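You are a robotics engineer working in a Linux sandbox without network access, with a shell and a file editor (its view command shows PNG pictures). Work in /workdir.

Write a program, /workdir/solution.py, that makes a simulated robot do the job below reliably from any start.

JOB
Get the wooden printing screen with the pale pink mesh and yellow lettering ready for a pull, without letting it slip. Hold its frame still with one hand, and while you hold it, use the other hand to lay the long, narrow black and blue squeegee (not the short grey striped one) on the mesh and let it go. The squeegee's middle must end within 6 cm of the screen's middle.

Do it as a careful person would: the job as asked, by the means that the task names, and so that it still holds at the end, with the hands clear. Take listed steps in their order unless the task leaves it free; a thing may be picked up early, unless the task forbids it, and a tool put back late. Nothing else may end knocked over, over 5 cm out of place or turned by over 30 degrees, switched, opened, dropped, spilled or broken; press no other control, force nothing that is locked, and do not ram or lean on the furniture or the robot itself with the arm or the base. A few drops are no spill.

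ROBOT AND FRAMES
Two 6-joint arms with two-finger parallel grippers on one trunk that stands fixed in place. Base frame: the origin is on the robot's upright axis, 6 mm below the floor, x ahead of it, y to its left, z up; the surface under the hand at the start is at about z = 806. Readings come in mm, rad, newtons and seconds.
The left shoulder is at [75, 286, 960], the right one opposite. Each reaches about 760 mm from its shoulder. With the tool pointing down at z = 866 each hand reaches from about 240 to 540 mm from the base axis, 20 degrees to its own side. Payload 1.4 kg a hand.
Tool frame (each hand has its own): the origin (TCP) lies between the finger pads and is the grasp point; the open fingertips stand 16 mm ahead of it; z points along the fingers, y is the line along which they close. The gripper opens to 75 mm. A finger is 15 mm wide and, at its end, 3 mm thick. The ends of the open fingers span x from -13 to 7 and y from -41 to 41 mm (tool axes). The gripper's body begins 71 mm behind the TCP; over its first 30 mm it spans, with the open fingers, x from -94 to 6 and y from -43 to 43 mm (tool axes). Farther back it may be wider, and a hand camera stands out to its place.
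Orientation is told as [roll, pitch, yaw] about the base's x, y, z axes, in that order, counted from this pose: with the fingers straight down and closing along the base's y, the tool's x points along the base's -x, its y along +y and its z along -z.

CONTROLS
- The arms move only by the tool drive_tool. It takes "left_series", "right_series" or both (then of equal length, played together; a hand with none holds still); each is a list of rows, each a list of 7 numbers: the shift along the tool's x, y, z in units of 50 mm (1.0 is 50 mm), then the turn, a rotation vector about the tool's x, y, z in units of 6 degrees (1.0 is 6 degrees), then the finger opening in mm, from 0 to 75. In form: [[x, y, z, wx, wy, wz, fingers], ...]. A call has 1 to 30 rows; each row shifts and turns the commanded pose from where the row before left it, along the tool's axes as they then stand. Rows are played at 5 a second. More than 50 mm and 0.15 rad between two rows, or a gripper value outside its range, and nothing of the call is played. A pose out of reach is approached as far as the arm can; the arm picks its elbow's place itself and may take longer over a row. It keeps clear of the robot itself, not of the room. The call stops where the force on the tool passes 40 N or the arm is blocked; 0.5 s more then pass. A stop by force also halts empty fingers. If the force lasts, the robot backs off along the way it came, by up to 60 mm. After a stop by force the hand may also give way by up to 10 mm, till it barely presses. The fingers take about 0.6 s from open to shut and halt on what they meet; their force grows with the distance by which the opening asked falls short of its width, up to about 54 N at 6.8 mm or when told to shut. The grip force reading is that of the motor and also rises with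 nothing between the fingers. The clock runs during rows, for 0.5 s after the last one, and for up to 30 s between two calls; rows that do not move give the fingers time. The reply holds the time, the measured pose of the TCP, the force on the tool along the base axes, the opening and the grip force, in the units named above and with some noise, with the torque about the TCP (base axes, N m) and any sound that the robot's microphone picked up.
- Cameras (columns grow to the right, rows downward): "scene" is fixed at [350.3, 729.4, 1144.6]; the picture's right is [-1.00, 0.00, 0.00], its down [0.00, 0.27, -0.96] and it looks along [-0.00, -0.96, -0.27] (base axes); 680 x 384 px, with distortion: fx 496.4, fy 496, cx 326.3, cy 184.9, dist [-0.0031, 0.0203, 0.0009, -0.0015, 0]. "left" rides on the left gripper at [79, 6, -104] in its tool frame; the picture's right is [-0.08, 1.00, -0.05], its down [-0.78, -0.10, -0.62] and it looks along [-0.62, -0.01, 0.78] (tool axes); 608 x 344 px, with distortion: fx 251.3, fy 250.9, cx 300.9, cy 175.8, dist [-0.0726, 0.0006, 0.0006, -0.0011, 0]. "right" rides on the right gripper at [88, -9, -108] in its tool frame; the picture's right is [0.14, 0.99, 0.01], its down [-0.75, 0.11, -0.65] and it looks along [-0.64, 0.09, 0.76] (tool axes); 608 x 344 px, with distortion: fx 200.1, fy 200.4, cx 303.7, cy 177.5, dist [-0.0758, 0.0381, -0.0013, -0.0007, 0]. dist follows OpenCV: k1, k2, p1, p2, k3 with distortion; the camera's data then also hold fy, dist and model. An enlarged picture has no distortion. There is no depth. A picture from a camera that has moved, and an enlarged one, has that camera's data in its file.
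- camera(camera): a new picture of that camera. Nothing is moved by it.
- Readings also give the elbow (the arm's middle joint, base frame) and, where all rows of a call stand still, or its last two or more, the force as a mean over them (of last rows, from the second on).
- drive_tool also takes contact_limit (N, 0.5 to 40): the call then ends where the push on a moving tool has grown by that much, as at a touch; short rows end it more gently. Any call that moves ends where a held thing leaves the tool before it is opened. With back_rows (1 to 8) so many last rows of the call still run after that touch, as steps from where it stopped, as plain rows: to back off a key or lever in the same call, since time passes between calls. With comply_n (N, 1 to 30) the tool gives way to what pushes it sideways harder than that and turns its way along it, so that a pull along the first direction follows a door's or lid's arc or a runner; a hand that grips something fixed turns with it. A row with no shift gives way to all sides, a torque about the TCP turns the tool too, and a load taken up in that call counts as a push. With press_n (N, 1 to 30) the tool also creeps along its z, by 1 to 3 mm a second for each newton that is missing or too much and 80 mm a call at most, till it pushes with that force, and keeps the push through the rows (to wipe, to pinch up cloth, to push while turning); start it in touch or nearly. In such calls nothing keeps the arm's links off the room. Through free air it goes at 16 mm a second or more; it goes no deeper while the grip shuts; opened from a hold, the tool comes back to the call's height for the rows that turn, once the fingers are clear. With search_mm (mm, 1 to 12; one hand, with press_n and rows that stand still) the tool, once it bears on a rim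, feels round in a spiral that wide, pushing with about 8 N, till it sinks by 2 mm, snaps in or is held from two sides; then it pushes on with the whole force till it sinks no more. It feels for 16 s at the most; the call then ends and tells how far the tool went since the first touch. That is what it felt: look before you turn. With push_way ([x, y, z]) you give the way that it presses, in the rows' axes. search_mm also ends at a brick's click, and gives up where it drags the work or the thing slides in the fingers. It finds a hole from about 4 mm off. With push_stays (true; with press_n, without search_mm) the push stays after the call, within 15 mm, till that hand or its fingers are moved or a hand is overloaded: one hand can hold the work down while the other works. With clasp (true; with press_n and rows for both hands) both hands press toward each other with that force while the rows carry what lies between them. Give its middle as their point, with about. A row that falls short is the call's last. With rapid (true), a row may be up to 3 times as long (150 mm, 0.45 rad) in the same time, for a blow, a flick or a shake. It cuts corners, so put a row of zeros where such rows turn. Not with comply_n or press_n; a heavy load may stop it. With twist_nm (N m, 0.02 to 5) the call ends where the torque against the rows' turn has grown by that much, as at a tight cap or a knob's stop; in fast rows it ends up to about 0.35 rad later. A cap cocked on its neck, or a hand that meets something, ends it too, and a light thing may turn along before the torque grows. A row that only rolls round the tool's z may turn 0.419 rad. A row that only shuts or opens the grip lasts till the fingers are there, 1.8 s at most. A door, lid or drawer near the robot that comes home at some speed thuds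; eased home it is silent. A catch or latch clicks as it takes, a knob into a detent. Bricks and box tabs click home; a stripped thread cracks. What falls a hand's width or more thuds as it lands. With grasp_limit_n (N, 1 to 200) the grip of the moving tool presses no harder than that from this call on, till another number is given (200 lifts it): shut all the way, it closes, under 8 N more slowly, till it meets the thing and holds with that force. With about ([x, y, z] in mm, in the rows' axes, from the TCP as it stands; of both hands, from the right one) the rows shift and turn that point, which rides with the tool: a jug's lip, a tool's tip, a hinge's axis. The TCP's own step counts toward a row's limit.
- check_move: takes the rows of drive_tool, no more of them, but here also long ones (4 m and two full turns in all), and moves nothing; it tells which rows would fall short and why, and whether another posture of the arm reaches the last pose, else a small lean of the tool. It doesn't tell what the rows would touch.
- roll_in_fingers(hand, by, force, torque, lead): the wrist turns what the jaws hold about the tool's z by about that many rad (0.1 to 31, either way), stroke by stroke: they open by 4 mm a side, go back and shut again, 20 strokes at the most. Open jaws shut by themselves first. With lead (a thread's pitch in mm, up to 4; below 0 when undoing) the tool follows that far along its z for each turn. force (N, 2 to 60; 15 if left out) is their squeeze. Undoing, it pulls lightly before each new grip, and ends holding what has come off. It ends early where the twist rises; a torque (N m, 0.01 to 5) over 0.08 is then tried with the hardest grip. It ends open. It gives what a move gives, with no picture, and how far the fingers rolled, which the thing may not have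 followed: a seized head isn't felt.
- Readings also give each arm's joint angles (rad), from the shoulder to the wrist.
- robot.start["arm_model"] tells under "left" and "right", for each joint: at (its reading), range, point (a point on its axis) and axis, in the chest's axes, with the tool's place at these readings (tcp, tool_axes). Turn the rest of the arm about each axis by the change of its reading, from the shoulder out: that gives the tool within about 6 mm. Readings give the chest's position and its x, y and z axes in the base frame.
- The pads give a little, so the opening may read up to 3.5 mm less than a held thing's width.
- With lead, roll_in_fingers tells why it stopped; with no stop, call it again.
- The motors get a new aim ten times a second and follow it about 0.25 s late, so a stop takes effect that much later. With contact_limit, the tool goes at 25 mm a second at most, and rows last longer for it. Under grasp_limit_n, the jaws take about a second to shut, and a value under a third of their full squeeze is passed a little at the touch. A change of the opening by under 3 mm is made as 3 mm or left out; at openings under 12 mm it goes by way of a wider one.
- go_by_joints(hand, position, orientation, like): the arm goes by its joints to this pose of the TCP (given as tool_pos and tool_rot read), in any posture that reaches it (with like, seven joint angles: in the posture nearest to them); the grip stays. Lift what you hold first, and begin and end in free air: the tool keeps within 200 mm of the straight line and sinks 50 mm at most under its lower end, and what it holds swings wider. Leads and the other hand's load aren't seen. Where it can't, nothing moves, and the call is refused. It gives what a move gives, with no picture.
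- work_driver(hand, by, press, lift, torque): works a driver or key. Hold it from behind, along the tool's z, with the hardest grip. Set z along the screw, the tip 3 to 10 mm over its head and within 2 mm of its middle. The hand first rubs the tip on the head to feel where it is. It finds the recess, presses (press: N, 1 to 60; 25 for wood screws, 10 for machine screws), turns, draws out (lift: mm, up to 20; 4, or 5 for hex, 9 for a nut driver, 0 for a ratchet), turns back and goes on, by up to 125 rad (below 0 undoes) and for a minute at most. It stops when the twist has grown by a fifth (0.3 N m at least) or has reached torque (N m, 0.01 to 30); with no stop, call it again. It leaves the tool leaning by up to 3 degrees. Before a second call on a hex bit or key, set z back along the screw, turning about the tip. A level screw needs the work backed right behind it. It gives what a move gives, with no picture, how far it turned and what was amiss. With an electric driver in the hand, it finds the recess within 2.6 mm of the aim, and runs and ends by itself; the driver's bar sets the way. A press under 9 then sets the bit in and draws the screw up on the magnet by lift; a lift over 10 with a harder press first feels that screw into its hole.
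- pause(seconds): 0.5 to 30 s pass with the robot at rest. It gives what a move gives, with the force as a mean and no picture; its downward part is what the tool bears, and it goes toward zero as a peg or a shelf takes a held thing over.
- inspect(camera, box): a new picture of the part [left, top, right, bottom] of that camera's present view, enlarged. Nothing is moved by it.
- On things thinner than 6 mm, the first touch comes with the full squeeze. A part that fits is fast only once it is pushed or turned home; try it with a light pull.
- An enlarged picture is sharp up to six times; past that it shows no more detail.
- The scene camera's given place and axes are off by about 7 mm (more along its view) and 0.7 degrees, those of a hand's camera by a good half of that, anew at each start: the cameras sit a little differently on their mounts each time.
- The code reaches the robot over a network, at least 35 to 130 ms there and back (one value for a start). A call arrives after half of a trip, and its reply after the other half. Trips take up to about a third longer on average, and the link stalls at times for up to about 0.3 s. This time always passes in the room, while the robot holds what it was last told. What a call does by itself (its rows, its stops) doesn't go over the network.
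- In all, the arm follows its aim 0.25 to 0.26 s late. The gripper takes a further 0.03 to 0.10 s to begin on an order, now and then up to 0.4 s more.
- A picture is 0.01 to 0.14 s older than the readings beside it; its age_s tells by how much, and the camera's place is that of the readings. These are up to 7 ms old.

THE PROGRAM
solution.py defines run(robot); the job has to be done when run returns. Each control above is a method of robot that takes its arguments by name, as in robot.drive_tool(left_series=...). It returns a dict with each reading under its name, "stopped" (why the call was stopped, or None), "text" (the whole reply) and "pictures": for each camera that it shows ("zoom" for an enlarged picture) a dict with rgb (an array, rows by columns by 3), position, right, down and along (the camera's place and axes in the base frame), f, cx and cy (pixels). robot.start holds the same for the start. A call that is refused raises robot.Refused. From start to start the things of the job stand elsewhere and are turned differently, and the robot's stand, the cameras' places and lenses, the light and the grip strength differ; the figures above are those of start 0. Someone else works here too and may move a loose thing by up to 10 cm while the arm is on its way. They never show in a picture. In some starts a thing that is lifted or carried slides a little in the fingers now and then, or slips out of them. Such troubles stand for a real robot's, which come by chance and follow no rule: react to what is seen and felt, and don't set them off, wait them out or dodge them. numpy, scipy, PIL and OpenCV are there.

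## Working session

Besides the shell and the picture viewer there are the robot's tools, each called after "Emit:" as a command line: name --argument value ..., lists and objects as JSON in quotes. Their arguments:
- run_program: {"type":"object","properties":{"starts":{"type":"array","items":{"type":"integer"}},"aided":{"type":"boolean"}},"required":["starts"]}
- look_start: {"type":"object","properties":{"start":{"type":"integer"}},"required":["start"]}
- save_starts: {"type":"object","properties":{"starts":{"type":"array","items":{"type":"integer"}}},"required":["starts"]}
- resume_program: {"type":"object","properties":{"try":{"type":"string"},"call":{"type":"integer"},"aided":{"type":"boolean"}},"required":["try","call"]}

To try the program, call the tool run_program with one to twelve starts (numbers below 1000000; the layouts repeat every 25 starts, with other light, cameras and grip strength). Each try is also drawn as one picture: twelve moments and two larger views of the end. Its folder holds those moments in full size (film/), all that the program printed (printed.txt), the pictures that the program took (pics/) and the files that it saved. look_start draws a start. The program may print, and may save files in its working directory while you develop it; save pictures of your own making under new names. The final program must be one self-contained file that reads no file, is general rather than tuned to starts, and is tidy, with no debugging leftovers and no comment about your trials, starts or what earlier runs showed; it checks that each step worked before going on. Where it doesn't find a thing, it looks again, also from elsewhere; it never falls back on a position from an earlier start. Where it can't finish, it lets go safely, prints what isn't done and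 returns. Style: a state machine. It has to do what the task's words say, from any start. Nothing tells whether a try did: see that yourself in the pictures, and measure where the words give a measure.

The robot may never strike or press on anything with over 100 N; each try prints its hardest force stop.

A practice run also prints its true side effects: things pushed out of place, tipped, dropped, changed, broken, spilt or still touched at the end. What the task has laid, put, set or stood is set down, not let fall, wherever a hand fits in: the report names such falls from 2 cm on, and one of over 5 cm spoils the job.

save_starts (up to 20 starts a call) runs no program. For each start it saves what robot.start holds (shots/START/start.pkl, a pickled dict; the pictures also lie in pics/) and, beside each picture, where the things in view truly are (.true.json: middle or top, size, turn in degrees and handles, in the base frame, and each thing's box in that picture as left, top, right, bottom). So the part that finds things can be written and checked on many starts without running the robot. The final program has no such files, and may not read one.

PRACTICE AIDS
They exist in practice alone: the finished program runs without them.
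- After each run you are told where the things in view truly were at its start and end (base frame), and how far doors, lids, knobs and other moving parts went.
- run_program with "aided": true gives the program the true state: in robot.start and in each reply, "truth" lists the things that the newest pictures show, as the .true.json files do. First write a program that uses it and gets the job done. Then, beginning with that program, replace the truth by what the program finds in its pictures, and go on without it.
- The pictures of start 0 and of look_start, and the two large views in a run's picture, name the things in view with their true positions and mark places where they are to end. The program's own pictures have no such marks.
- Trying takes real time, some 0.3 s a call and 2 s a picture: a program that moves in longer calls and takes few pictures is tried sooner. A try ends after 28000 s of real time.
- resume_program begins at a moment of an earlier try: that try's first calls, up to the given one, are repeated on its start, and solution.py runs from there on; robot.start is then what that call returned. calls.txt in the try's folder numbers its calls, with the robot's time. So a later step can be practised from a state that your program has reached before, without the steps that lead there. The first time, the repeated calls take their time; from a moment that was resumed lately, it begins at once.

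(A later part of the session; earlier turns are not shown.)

```bash
cd /workdir && ls runs | tail -12 && tail -30 runs/020_start502/trace.txt && tail -12 runs/020_start502/reads.txt && cat runs/020_start502/printed.txt | tail -20
```

```text
019_start494
019_start519
019_start544
019_start569
020_start420
020_start436
020_start441
020_start444
020_start500
020_start501
020_start502
020_start503
bring_over_mesh #62 t126 w 51.9 26.7
  L26 left Q sup 0.75 n 23 err [-391.2   40.1 -854.9] 39.1 truetilt 3 tilt [0.1 0.3] t0.5
  inhand pinch [14.8  0.4 10.5] -> [17.   0.3 10.3] rot [-0.1 -0.3  0.1]
  L27 left S sup 0.96 n 50 err [ 3.8 -1.7 -0.4] -2.1 truetilt 0 tilt [-0.1  0.1] t1.8
lay_down #64 t127 w 51.9 26.7
  TRUE long  [390.0, -42.0, 844.0] -40.0 2 [832.0, 856.0]
    mv l [ -0.7  -3.7 -24.3] err [1.5 1.1 1.4] [ 0.3 -0.1  1. ] F [-1.0, 1.1, -1.7]
  TRUE long  [392.0, -45.0, 830.0] -40.0 2 [817.0, 843.0]
    mv l [ -1.5  -1.1 -15.4] err [ 3.8 -3.3  1.9] [-0.2 -0.4  0.2] F [3.1, -2.9, -0.5]
  TRUE long  [388.0, -41.0, 815.0] -41.0 2 [803.0, 827.0]
    mv l [ -3.8   3.3 -13.9] err [-0.6  1.  -1.4] [ 0.3 -0.2 -0.2] F [0.3, 1.4, -0.6]
  TRUE long  [389.0, -41.0, 814.0] -41.0 2 [801.0, 826.0]
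  touch [ 0.6 -0.1 -1.4] [2.1, -3.6, 3.3]
let_squeegee_go #68 t136 w 51.9 26.7
  TRUE long  [388.0, -42.0, 808.0] -41.0 0 [797.0, 819.0]
  grip l (75.0,) 75.0 0.0 [0.4, -0.1, 1.4] z 818.0 1.6s
    mv l [ 0.  0. 42.] err [ -2.5   3.  -17.8] [ 1.1  1.1 -0. ] F [1.4, -0.7, -2.9]
    mv l [ 2.5 -3.  17.8] err [-0.9 -0.4  1.6] [-0.2  0.1 -0.2] F [3.1, -3.6, -1.3]
check_result #71 t140 w 75.0 26.7
    mv l [-66.2  51.   97.5] err [ 1.7 -0.5  2.9] [ 0.1 -0.1  0.2] F [-4.5, 4.4, -3.5]
  L28 left S sup 0.85 n 75 err [-0.3 -3.  -1. ] -2.2 truetilt 0 tilt [-0.1 -0.3] t1.8
  L29 left Q sup 0.99 n 61 err [ 0.5 -2.8 -3.8] -2.2 truetilt 0 tilt [0.1 0.4] t0.8
The squeegee's middle is 17 mm from the screen's.
let_frame_go #74 t142 w 75.0 26.7
    mv l [-10.3 227.8  37.6] err [-0.9 -2.4  0.4] [-0.8 -0.1 -0.9] F [1.8, -0.8, 0.2]
  grip r (75.0,) 75.0 0.0 [-1.3, -0.1, 1.0] z 819.1 1.8s
    mv r [  0.    0.  130.9] err [ -0.6  -0.2 -10. ] [-0.3  1.3  0.1] F [-0.1, -0.3, -3.1]
    mv r [ 0.6  0.2 10. ] err [ 2.3 -0.7  3.1] [ 0.2 -0.4 -0.1] F [9.4, 2.6, 1.2]
  mount [(9, array([-0.9, -1.1,  4.6]), array([ 0.3, -1.7,  0. ])), (2, array([ 0.5, -0.5, -3.5]), array([ 0.4, -3.8,  0. ]))]
Done: the squeegee lies in the middle of the mesh and both hands are clear.
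66 drive 132.1 R [440.2, -234.3, 818.7] [-0.009, 0.072, 0.679] F[-2.8, -0.3, -0.1] w26.7 g29.7 L [405.4, -57.9, 833.9] w51.9 S [382.0, -57.0, 807.0] 40.0 *
67 drive 133.3 R [440.2, -234.4, 818.7] [-0.009, 0.072, 0.679] F[-1.2, -1.6, 1.2] w26.7 g30.2 L [401.0, -53.6, 818.6] w51.9 S [382.0, -57.0, 807.0] 40.0 *
68 drive 135.5 R [440.2, -234.4, 818.7] [-0.009, 0.072, 0.679] F[-1.5, -1.9, 0.0] w26.7 g30.2 L [401.6, -53.7, 817.2] w51.9 S [382.0, -57.0, 807.0] 40.0 *
69 drive 137.1 R [440.2, -234.4, 818.6] [-0.009, 0.07, 0.679] F[-2.1, -2.1, 0.7] w26.7 g29.6 L [405.8, -57.6, 818.0] w75.0 S [382.0, -57.0, 807.0] 40.0 *
70 drive 138.6 R [440.2, -234.4, 818.6] [-0.009, 0.07, 0.679] F[-1.2, -2.1, 0.7] w26.7 g30.3 L [403.3, -54.6, 842.2] w75.0 S [382.0, -57.0, 807.0] 40.0 *
71 drive 139.6 R [440.2, -234.4, 818.6] [-0.009, 0.07, 0.679] F[-0.7, -1.8, 1.6] w26.7 g30.1 L [404.9, -58.0, 861.6] w75.0 S [382.0, -57.0, 807.0] 40.0 *
72 drive 141.3 R [440.2, -234.4, 818.7] [-0.009, 0.07, 0.679] F[-1.3, -1.7, 1.1] w26.7 g29.7 L [340.4, -7.5, 962.0] w75.0 S [382.0, -57.0, 807.0] 40.0 *
73 pause 142.4 R [440.2, -234.4, 818.7] [-0.009, 0.07, 0.679] F[-2.5, -1.2, -0.2] w26.7 g29.7 L [340.3, -7.8, 962.4] w75.0 S [382.0, -57.0, 807.0] 40.0 *
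75 drive 148.1 R [440.2, -234.3, 818.7] [-0.007, 0.07, 0.679] F[-1.3, -1.4, 1.9] w26.7 g30.6 L [329.1, 217.6, 1000.4] w75.0 S [382.0, -57.0, 807.0] 40.0 *
76 drive 149.9 R [440.7, -234.2, 819.1] [-0.012, 0.072, 0.677] F[-1.3, -0.1, 1.0] w75.0 g0.0 L [329.1, 217.6, 1000.4] w75.0 S [382.0, -57.0, 807.0] 40.0 *
77 drive 152.5 R [440.1, -234.4, 940.0] [-0.002, 0.093, 0.679] F[-0.1, -0.3, -3.1] w75.0 g0.0 L [329.1, 217.6, 1000.4] w75.0 S [382.0, -57.0, 807.0] 40.0 *
78 drive 153.3 R [443.0, -234.9, 953.1] [-0.014, 0.064, 0.675] F[9.4, 2.6, 1.2] w75.0 g0.0 L [329.1, 217.5, 1000.4] w75.0 S [382.0, -57.0, 807.0] 40.0 *
19 states; The squeegee's middle is 17 mm from the screen's. Done: the squeegee lies in the middle of the mesh and both hands are clear.
```

```bash
cd /workdir && cat build.sh && wc -l src/*.py && cat src/e_job.py
```

```text
#!/bin/bash
cd /workdir; cat src/[a-e]_*.py > solution.py; [ "$1" = dev ] && cat src/z_dev.py >> solution.py; python3 -c "import solution"; rm -rf __pycache__
  104 src/a_geometry.py
  330 src/b_vision.py
  219 src/c_plan.py
  124 src/d_hand.py
  335 src/e_job.py
   80 src/z_dev.py
   12 src/z_roll.py
   15 src/z_slip.py
 1219 total
# ---------------------------------------------------------------- the job

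BAR_WIDTHS, SQUEEGEE_WIDTHS = (15, 31), (43, 59)  # openings at which the fingers have hold of each
GUARD = {"contact_limit": 26}  # above the joints' friction
SQUEEGEE_BODY = xyz(*grid(np.linspace(-114, 114, 21), (-22, 0, 22)), SQUEEGEE_HEIGHT / 2)
SLIDE = np.array([20, 3, 8, 0.7 * DEG, 25 * DEG, 2 * DEG])  # how the squeegee can shift and turn between the pads
WORK_MIDDLE = lying((450, 0, TABLE_Z), 0)
LOOKOUTS = [(330, 220, 1000), (400, 400, 980), (420, 150, 980), (250, 300, 1000)]  # y is toward the hand's own side
GOAL_DISTANCE = 52.0  # between the middles, with room for the cameras' error


def levelled(pose, pivot):
    """The pose of a thing known to lie flat, with its seeming tilt taken as the camera's; and that correction."""
    correction = turn_about(pivot, np.cross(pose[:3, 2], UP))
    return lying(place_of(correction @ pose), heading_of(correction @ pose)), correction


def slid_to_height(pose, view, height):
    """The pose of a thing whose height is known, with its seeming distance from the camera put right."""
    sight = place_of(pose) - place_of(view.pose)
    return shift(sight * (height - place_of(pose)[2]) / sight[2]) @ pose


def moved_by(pose, other):
    """The most that a thing's middle or ends differ between two poses, seen from above."""
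    marks = xyz([-100, 0, 100])
    return length((carry(pose, marks) - carry(other, marks))[:, :2]).max()


class Job:
    """A state machine: each state is a method that gives the next state, or None at the end."""

    MOST_VISITS = 9

    def __init__(self, robot):
        self.robot, self.refused = Link(robot), robot.Refused
        self.scene_gains = colour_gains(robot.start["pictures"]["scene"]["rgb"])
        self.holder, self.layer = Hand(self.robot, "right"), Hand(self.robot, "left")
        self.screen = self.squeegee = self.plan = None
        self.trouble = None

    def run(self):
        state, visits = self.find_screen, Counter()
        while state:
            visits[state] += 1
            if visits[state] > self.MOST_VISITS and not self.trouble:
                state = self.fail(f"the step '{state.__name__.replace('_', ' ')}' keeps going wrong")
            try:
                state = state()
            except self.refused as refusal:
                state = None if self.trouble else self.fail(f"the robot refused a call ({refusal})")
        print(f"Not done: laying the squeegee in the middle of the held screen, because {self.trouble}."
              if self.trouble else "Done: the squeegee lies in the middle of the mesh and both hands are clear.")

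    def fail(self, trouble):
        self.trouble = trouble
        return self.give_up

    # ------------------------------------------------------------ looking

    def hand_view(self, hand):
        return hand.view(self.layer if hand is self.holder else self.holder)

    def scene_view(self):
        picture = self.robot.picture("scene")
        view = View(picture, self.scene_gains, camera_pose(picture), np.array(picture["position"]))
        for hand in (self.holder, self.layer):
            view.hide_balls(hand.balls(hand.pose), Arm.RADII)
        return view

    def go_to_lookout(self, hand, index=0):
        x, y, z = LOOKOUTS[index]
        hand.rise_to(TABLE_Z + LOOK_HEIGHT)
        hand.move(hand.within_reach(shift((x, y * np.sign(hand.base[1]), z)) @ turn(xyz(y=-10 * DEG)) @ DOWNWARD, 12))

    def look_from(self, hand, lookout):
        self.go_to_lookout(hand, lookout)
        return self.hand_view(hand)

    def look_at(self, place):
        self.layer.move(self.layer.viewpoint(place, self.holder.balls(self.holder.pose)))
        return self.hand_view(self.layer)

    def see_screen(self, view, hand, guess, flat, heading, least=20):
        """The screen's pose in this view, or None. A good sighting also levels the view and its hand's axes."""
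        sighting = locate(SCREEN, view, guess, spread_of(flat, 20, (6 if hand else 1.5) * DEG, heading), view.pivot)
        if sighting.support < 0.64 or sighting.count < least:
            return None
        screen, correction = levelled(sighting.pose, view.pivot)
        view.pose = correction @ view.pose
        if hand:
            hand.skew = rotation_of(correction @ turn(hand.skew))
        return screen

    def see_screen_again(self, view, hand):
        return self.see_screen(view, hand, self.screen, 45, 9 * DEG, least=28)

    def see_squeegee(self, view, guess, flat, heading):
        """The loose squeegee's pose in this view, or None. It is taken to lie flat unless it is over a bar."""
        pivot = view.pivot
        sighting = locate(SQUEEGEE, view, self.on_table(guess), spread_of(flat, 18, 4 * DEG, heading), pivot)
        if self.rests_on_frame(sighting.pose):
            if moved_by(sighting.pose, guess) > 40:
                guess = raised(self.on_table(sighting.pose), BAR_HEIGHT / 2)
            pivot = place_of(guess)
            sighting = locate(SQUEEGEE, view, guess, spread_of(45, 22, 22 * DEG, np.pi), pivot)
        if sighting.support < 0.74 or sighting.count < 18:
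            return None
        return sighting.pose if self.rests_on_frame(sighting.pose) else levelled(sighting.pose, pivot)[0]

    def on_table(self, pose):
        return lying((*place_of(pose)[:2], place_of(self.screen)[2]), heading_of(pose))

    def rests_on_frame(self, squeegee):
        return gap_to_bars(self.screen, carry(squeegee, SQUEEGEE_BODY)).min() < 0

    def see_squeegee_in_hand(self, view):
        """Update the plan's grip by how the squeegee sits in the fingers now, and mask it in the view."""
        tool, grip = self.layer.pose, self.plan.grip
        sighting = locate(SQUEEGEE, view.in_axes_of(tool @ inverse(grip)), np.eye(4), SLIDE, carry(grip, [PINCH])[0])
        if sighting.support > 0.74 and sighting.count > 12:
            self.plan = self.plan._replace(grip=inverse(sighting.pose) @ grip)
        view.hide_balls(carry(tool @ inverse(self.plan.grip), SQUEEGEE_BODY), np.full(len(SQUEEGEE_BODY), 14))

    def replan(self):
        """Choose anew all that isn't yet in a hand. False if nothing can be reached."""
        holder, layer = self.holder, self.layer
        holds = only(self.plan.hold) if holder.holds(BAR_WIDTHS) else frame_holds(holder, self.screen)
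        if layer.holds(SQUEEGEE_WIDTHS):
            grips, spots = only(self.plan.grip), mesh_spots(layer, self.screen, np.arange(-21, 22, 7) * DEG)
        else:
            grips, spots = squeegee_grips(layer, self.squeegee, self.screen), mesh_spots(layer, self.screen, [0])
        plan = best_plan(holder, layer, self.screen, self.squeegee, holds, grips, spots)
        self.plan = plan or self.plan
        return plan is not None

    # ------------------------------------------------------------ states

    def find_screen(self):
        for lookout in (None, *range(len(LOOKOUTS)), None):
            hand = None if lookout is None else self.holder
            if lookout == 0:
                self.go_to_lookout(self.layer)
            view = self.look_from(hand, lookout) if hand else self.scene_view()
            screen = self.see_screen(view, hand, shift(xyz(y=-100)) @ WORK_MIDDLE, 290, np.pi, least=50)
            if screen is not None and has_pale_mesh(view, screen):
                self.screen = screen
                return self.find_squeegee
        return self.fail("the screen is nowhere to be seen")

    def find_squeegee(self):
        for lookout in (*range(len(LOOKOUTS)), None):
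            hand = None if lookout is None else self.layer
            view = self.look_from(hand, lookout) if hand else self.scene_view()
            self.see_screen_again(view, hand)
            self.squeegee = self.see_squeegee(view, shift(xyz(y=130)) @ WORK_MIDDLE, 360, np.pi)
            if self.squeegee is not None:
                return self.reach_for_squeegee if self.holder.holds(BAR_WIDTHS) else self.reach_for_frame
        return self.fail("the squeegee is nowhere to be seen")

    def reach_for_frame(self):
        """Bring the open fingers down astride a bar in steps, looking before each: the screen may get moved."""
        hand = self.holder
        if not self.replan():
            return self.fail("the hands can't reach both things")
        hand.rise_to(place_of(self.screen)[2] + LOOK_HEIGHT)
        hand.move(hand.within_reach(raised(self.screen @ self.plan.hold, LOOK_HEIGHT), 10))
        for height in (HOVER_HEIGHT, 0):
            screen = self.see_screen(self.hand_view(hand), hand, self.screen, 125, 35 * DEG)
            if screen is None:
                self.go_to_lookout(hand)
                return self.find_screen
            moved, self.screen = moved_by(screen, self.screen), screen
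            hold = screen @ self.plan.hold
            if moved > (50 if height else 25) or hand.slack(hold, HOVER_HEIGHT) < 4:
                return self.reach_for_frame
            hand.settle(raised(hold, HOVER_HEIGHT), 4)
        return self.grip_frame if hand.settle(hold, 3, tries=2, **GUARD) < 8 else self.reach_for_frame

    def grip_frame(self):
        """Centre the fingers on the bar and shut them gently, so as not to drag the screen; then hold it firmly."""
        hand = self.holder
        screen = self.see_screen(self.hand_view(hand), hand, self.screen, 25, 6 * DEG, least=14)
        if screen is None or moved_by(screen, self.screen) > 15:
            return self.reach_for_frame
        self.screen = raised(screen, place_of(self.screen)[2] - place_of(screen)[2])
        beside = place_of(inverse(hand.pose) @ self.screen @ self.plan.hold)[1]
        hand.settle(hand.pose @ shift(xyz(y=beside)), 1.5, tries=2)
        hand.grip(0, grasp_limit_n=16)
        if hand.holds(BAR_WIDTHS):
            hand.grip(0, grasp_limit_n=32)
            return self.reach_for_squeegee
        hand.grip(OPEN)
        return self.reach_for_frame

    def reach_for_squeegee(self):
        """Bring the open fingers down astride the squeegee in steps, looking before each."""
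        hand = self.layer
        if not self.replan():
            return self.fail("the squeegee is out of reach")
        hand.rise_to(place_of(self.screen)[2] + LOOK_HEIGHT)
        hand.move(hand.within_reach(raised(self.squeegee @ self.plan.grip, LOOK_HEIGHT), 10))
        for height in (HOVER_HEIGHT, 0):
            view = self.hand_view(hand)
            self.see_screen_again(view, hand)
            squeegee = self.see_squeegee(view, self.squeegee, 125, np.pi)
            if squeegee is None:
                return self.find_squeegee
            moved, self.squeegee = moved_by(squeegee, self.squeegee), squeegee
            grip = squeegee @ self.plan.grip
            if moved > (45 if height else 25) or hand.slack(grip, HOVER_HEIGHT) < 0:
                return self.reach_for_squeegee
            hand.settle(raised(grip, HOVER_HEIGHT), 3.5)
        hand.move(raised(grip, 28), **GUARD)
        return self.grip_squeegee if hand.settle(raised(grip, 8), 3.5, **GUARD) < 9 else self.reach_for_squeegee

    def grip_squeegee(self):
        hand = self.layer
        squeegee = self.see_squeegee(self.hand_view(hand), self.squeegee, 40, 20 * DEG)
        if squeegee is None or moved_by(squeegee, self.squeegee) > 18:
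            return self.reach_for_squeegee
        if self.rests_on_frame(self.squeegee):
            hand.settle(raised(self.squeegee @ self.plan.grip, -3), 2.5, **GUARD)
        else:
            self.squeegee = squeegee
            hand.touch_down(10)
        hand.grip(0)
        if hand.holds(SQUEEGEE_WIDTHS):
            return self.lift
        hand.grip(OPEN)
        return self.reach_for_squeegee

    def lift(self):
        hand = self.layer
        beside_plan = place_of(inverse(self.squeegee) @ hand.pose) - place_of(self.plan.grip)
        self.plan = self.plan._replace(grip=shift(beside_plan * (1, 0, 0)) @ self.plan.grip)
        hand.settle(raised(hand.pose, CARRY_HEIGHT), 6, tries=2)
        return self.bring_over_mesh

    def bring_over_mesh(self):
        """Carry the squeegee low over the frame to its spot; again, till a picture shows it over the spot."""
        hand = self.layer
        view = self.hand_view(hand)
        if not hand.holds(SQUEEGEE_WIDTHS):
            return self.recover_squeegee
        self.see_squeegee_in_hand(view)
        screen = self.see_screen_again(view, hand)
        if screen is not None and hand.distance_to(screen) < 160:
            self.screen = screen
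        self.squeegee = hand.pose @ inverse(self.plan.grip)
        now = inverse(self.screen) @ self.squeegee
        lined_up = moved_by(now, self.plan.spot) < 20 and tilt_of(inverse(self.plan.spot) @ now) < 7 * DEG
        if lined_up and hand.slack(self.screen @ self.plan.spot @ self.plan.grip) > 0:
            return self.lay_down
        if not self.replan():
            return self.fail("the middle of the screen is out of reach")
        over = raised(self.screen @ self.plan.spot @ self.plan.grip, CARRY_HEIGHT)
        hand.rise_to(hand.height + CARRY_HEIGHT - 5 - lowest_point(now))
        hand.move(over, speed=90)
        return self.bring_over_mesh

    def lay_down(self):
        """Lower the squeegee in steps till the mesh bears it."""
        hand = self.layer
        goal = self.screen @ self.plan.spot @ self.plan.grip
        for height in (36, 22, 10):
            hand.settle(raised(goal, height), 6, tries=2, **GUARD)
            if not hand.holds(SQUEEGEE_WIDTHS):
                return self.recover_squeegee
        hand.touch_down(hand.height - place_of(goal)[2])
        if hand.height - place_of(goal)[2] > 13:
            hand.rise_to(place_of(goal)[2] + CARRY_HEIGHT)
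            return self.bring_over_mesh
        return self.let_squeegee_go

    def let_squeegee_go(self):
        """Open and rise. If the frame has got out of the other hand meanwhile, the job begins again."""
        hand = self.layer
        hand.grip(OPEN)
        if hand.width < SQUEEGEE_WIDTHS[1]:
            return self.let_squeegee_go
        hand.rise_to(hand.height + HOVER_HEIGHT)
        if self.holder.holds(BAR_WIDTHS):
            return self.check_result
        self.holder.grip(OPEN)
        self.go_to_lookout(self.holder)
        return self.find_screen

    def check_result(self):
        """Measure the squeegee against the screen in one picture, while the frame is still held."""
        hand = self.layer
        for lookout in (None, 2, 0):
            view = self.look_at(place_of(self.screen)) if lookout is None else self.look_from(hand, lookout)
            screen = self.see_screen_again(view, hand)
            if screen is None:
                continue
            self.screen = screen
            self.squeegee = self.see_squeegee(view, screen @ self.plan.spot, 100, np.pi)
            if self.squeegee is not None:
                spot = inverse(screen) @ slid_to_height(self.squeegee, view, place_of(screen)[2] + MESH_HEIGHT)
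                print(f"The squeegee's middle is {length(place_of(spot)[:2]):.0f} mm from the screen's.")
                in_place = length(place_of(spot)[:2]) < GOAL_DISTANCE and room_on_mesh(spot) > -3
                return self.let_frame_go if in_place else self.reach_for_squeegee
        return self.find_squeegee

    def recover_squeegee(self):
        """The squeegee has left the fingers: look for it below the hand."""
        hand = self.layer
        below = self.on_table(hand.pose @ inverse(self.plan.grip))
        hand.rise_to(hand.height + HOVER_HEIGHT)
        hand.grip(OPEN)
        view = self.look_at(place_of(below))
        self.see_screen_again(view, hand)
        self.squeegee = self.see_squeegee(view, below, 150, np.pi)
        return self.find_squeegee if self.squeegee is None else self.reach_for_squeegee

    def let_frame_go(self):
        self.go_to_lookout(self.layer)
        self.holder.grip(OPEN)
        if self.holder.width < 2 * BAR_WIDTHS[1] and not self.trouble:
            return self.let_frame_go
        self.holder.rise_to(TABLE_Z + LOOK_HEIGHT + 40)
        return None

    def give_up(self):
        """Set the squeegee down if it is in the fingers, then clear the hands."""
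        hand = self.layer
        if hand.opening == 0 and hand.width > 10:
            hand.touch_down(hand.height - place_of(self.screen)[2])
        hand.grip(OPEN)
        return self.let_frame_go


def run(robot):
    Job(robot).run()
```

```bash
cd /workdir && cat src/d_hand.py && ls runs/020_start502
```

```text
# ---------------------------------------------------------------- driving the robot

class Link:
    """The robot's controls, with the newest value of each reading."""

    def __init__(self, robot):
        self.robot, self.readings = robot, dict(robot.start)

    def call(self, control, **arguments):
        reply = getattr(self.robot, control)(**arguments)
        self.readings.update(reply)
        return reply

    def picture(self, camera):
        """A picture taken with the arms at rest, and fresh readings to go with it."""
        self.call("pause", seconds=0.5)
        return self.call("camera", camera=camera)["pictures"][camera]


class Hand(Arm):
    """One arm with its gripper and camera."""

    def __init__(self, link, side):
        self.robot, self.side, self.opening = link, side, OPEN
        picture = link.readings["pictures"][side]
        self.gains = colour_gains(picture["rgb"])
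        self.mount = inverse(self.read_pose) @ camera_pose(picture)
        self.mount_errors = []  # where the camera shows the open fingertips, less where they are, in tool axes
        super().__init__(link.readings["arm_model"][side], np.array(link.readings["chest position"]),
                         place_of(self.mount))

    def reading(self, name):
        return self.robot.readings[f"{self.side}_{name}"]

    @property
    def read_pose(self):
        axes = turn(Rotation.from_euler("xyz", self.reading("tool_rot")).as_rotvec())
        return shift(self.reading("tool_pos")) @ axes @ DOWNWARD

    @property
    def pose(self):
        return turn_about(self.reading("tool_pos"), self.skew) @ self.read_pose

    @property
    def height(self):
        return self.reading("tool_pos")[2]

    @property
    def width(self):
        return self.reading("grip_width")

    @property
    def is_borne_up(self):
        return self.reading("contact_force")[2] > 9

    def holds(self, widths):
        return self.opening == 0 and widths[0] < self.width < widths[1]

    def distance_to(self, goal):
        return length(place_of(goal) - place_of(self.pose))

    def _way(self, start, goal, speed):
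        """Poses a row apart from start to goal, easing in and out and bending inward where the reach ends."""
        ends = np.array([start, goal])
        headings = self.heading(ends)
        leans = rotation_of(turn(xyz(z=-headings)) @ ends @ DOWNWARD)[:, :2]
        first, last = np.c_[place_of(ends), leans, headings, np.clip(self.posture(ends).slack, -2, 16)]
        count = int(max(length((last - first)[:3]) / (speed / 5), length((last - first)[3:6]) / 0.08)) + 1
        blend = first + (last - first) * (1 - np.cos(np.pi * np.arange(1, count + 1) / count))[:, None] / 2
        poses = lying(blend[:, :3], blend[:, 5]) @ turn(blend[:, 3:6] * (1, 1, 0)) @ DOWNWARD
        return [self.within_reach(pose, slack - 0.1) for pose, slack in zip(poses, blend[:, 6])]

    def _drive(self, rows, **options):
        return self.robot.call("drive_tool", **{f"{self.side}_series": rows}, **options)["stopped"] is None

    def _stand(self, rows, **options):
        return self._drive([[0.0] * 6 + [self.opening]] * rows, **options)

    def move(self, goal, speed=130.0, **options):
        """Go to the pose. False if a touch or anything else stopped the hand on its way."""
        poses = self.as_read(np.array([self.pose] + self._way(self.pose, goal, speed)))
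        steps = inverse(poses[:-1]) @ poses[1:]
        shifts = place_of(steps) / np.maximum(length(place_of(steps)) * 1.02, 50)[:, None]
        rows = np.c_[shifts, rotation_of(steps) / (6 * DEG), np.full(len(steps), self.opening)]
        return all(self._drive(part.tolist(), **options) for part in np.array_split(rows, (len(rows) + 29) // 30))

    def settle(self, goal, within, tries=3, **options):
        """Go to the pose and take up what the soft joints leave short of it. Gives the distance that remains."""
        for _ in range(tries):
            if self.distance_to(goal) < within and length(rotation_of(inverse(goal) @ self.pose)) < 1.5 * DEG:
                break
            self.move(goal, speed=70, **options)
            if self.is_borne_up and place_of(goal)[2] < self.height:
                break
        return self.distance_to(goal)

    def rise_to(self, height):
        if self.height < height - 8:
            self.settle(self.within_reach(raised(self.pose, height - self.height), 4), 8, tries=2)

    def touch_down(self, distance):
        """Sink till the hand bears lightly on what lies about that far below it."""
        down = -self.pose[2, :3]
        self._stand(int(np.clip(distance / 3 + 6, 6, 20)), press_n=3, push_way=down.tolist())

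    def grip(self, opening, **options):
        self.opening = opening
        self._stand(4, **options)

    def view(self, other):
        """A new picture from this hand's camera, its mounting checked by the fingertips, with the hands masked."""
        picture = self.robot.picture(self.side)
        if self.width > OPEN - 1:
            tips = fit(FINGERTIPS, View(picture, self.gains, self.mount, np.zeros(3)), np.eye(4),
                       spread_of(6, 7, 0.1 * DEG, 0.1 * DEG), np.zeros(3), np.zeros(6))
            if tips.support > 0.7:
                self.mount_errors.append(place_of(tips.pose))
        error = np.median(self.mount_errors or [np.zeros(3)], 0)
        view = View(picture, self.gains, self.pose @ shift(-error) @ self.mount, place_of(self.pose))
        view.hide_own_hand(self.pose, self.width)
        view.hide_balls(other.balls(other.pose), Arm.RADII)
        return view


calls.txt
film
film.png
log.pkl
pics
printed.txt
reads.txt
solution.py
trace.txt
```

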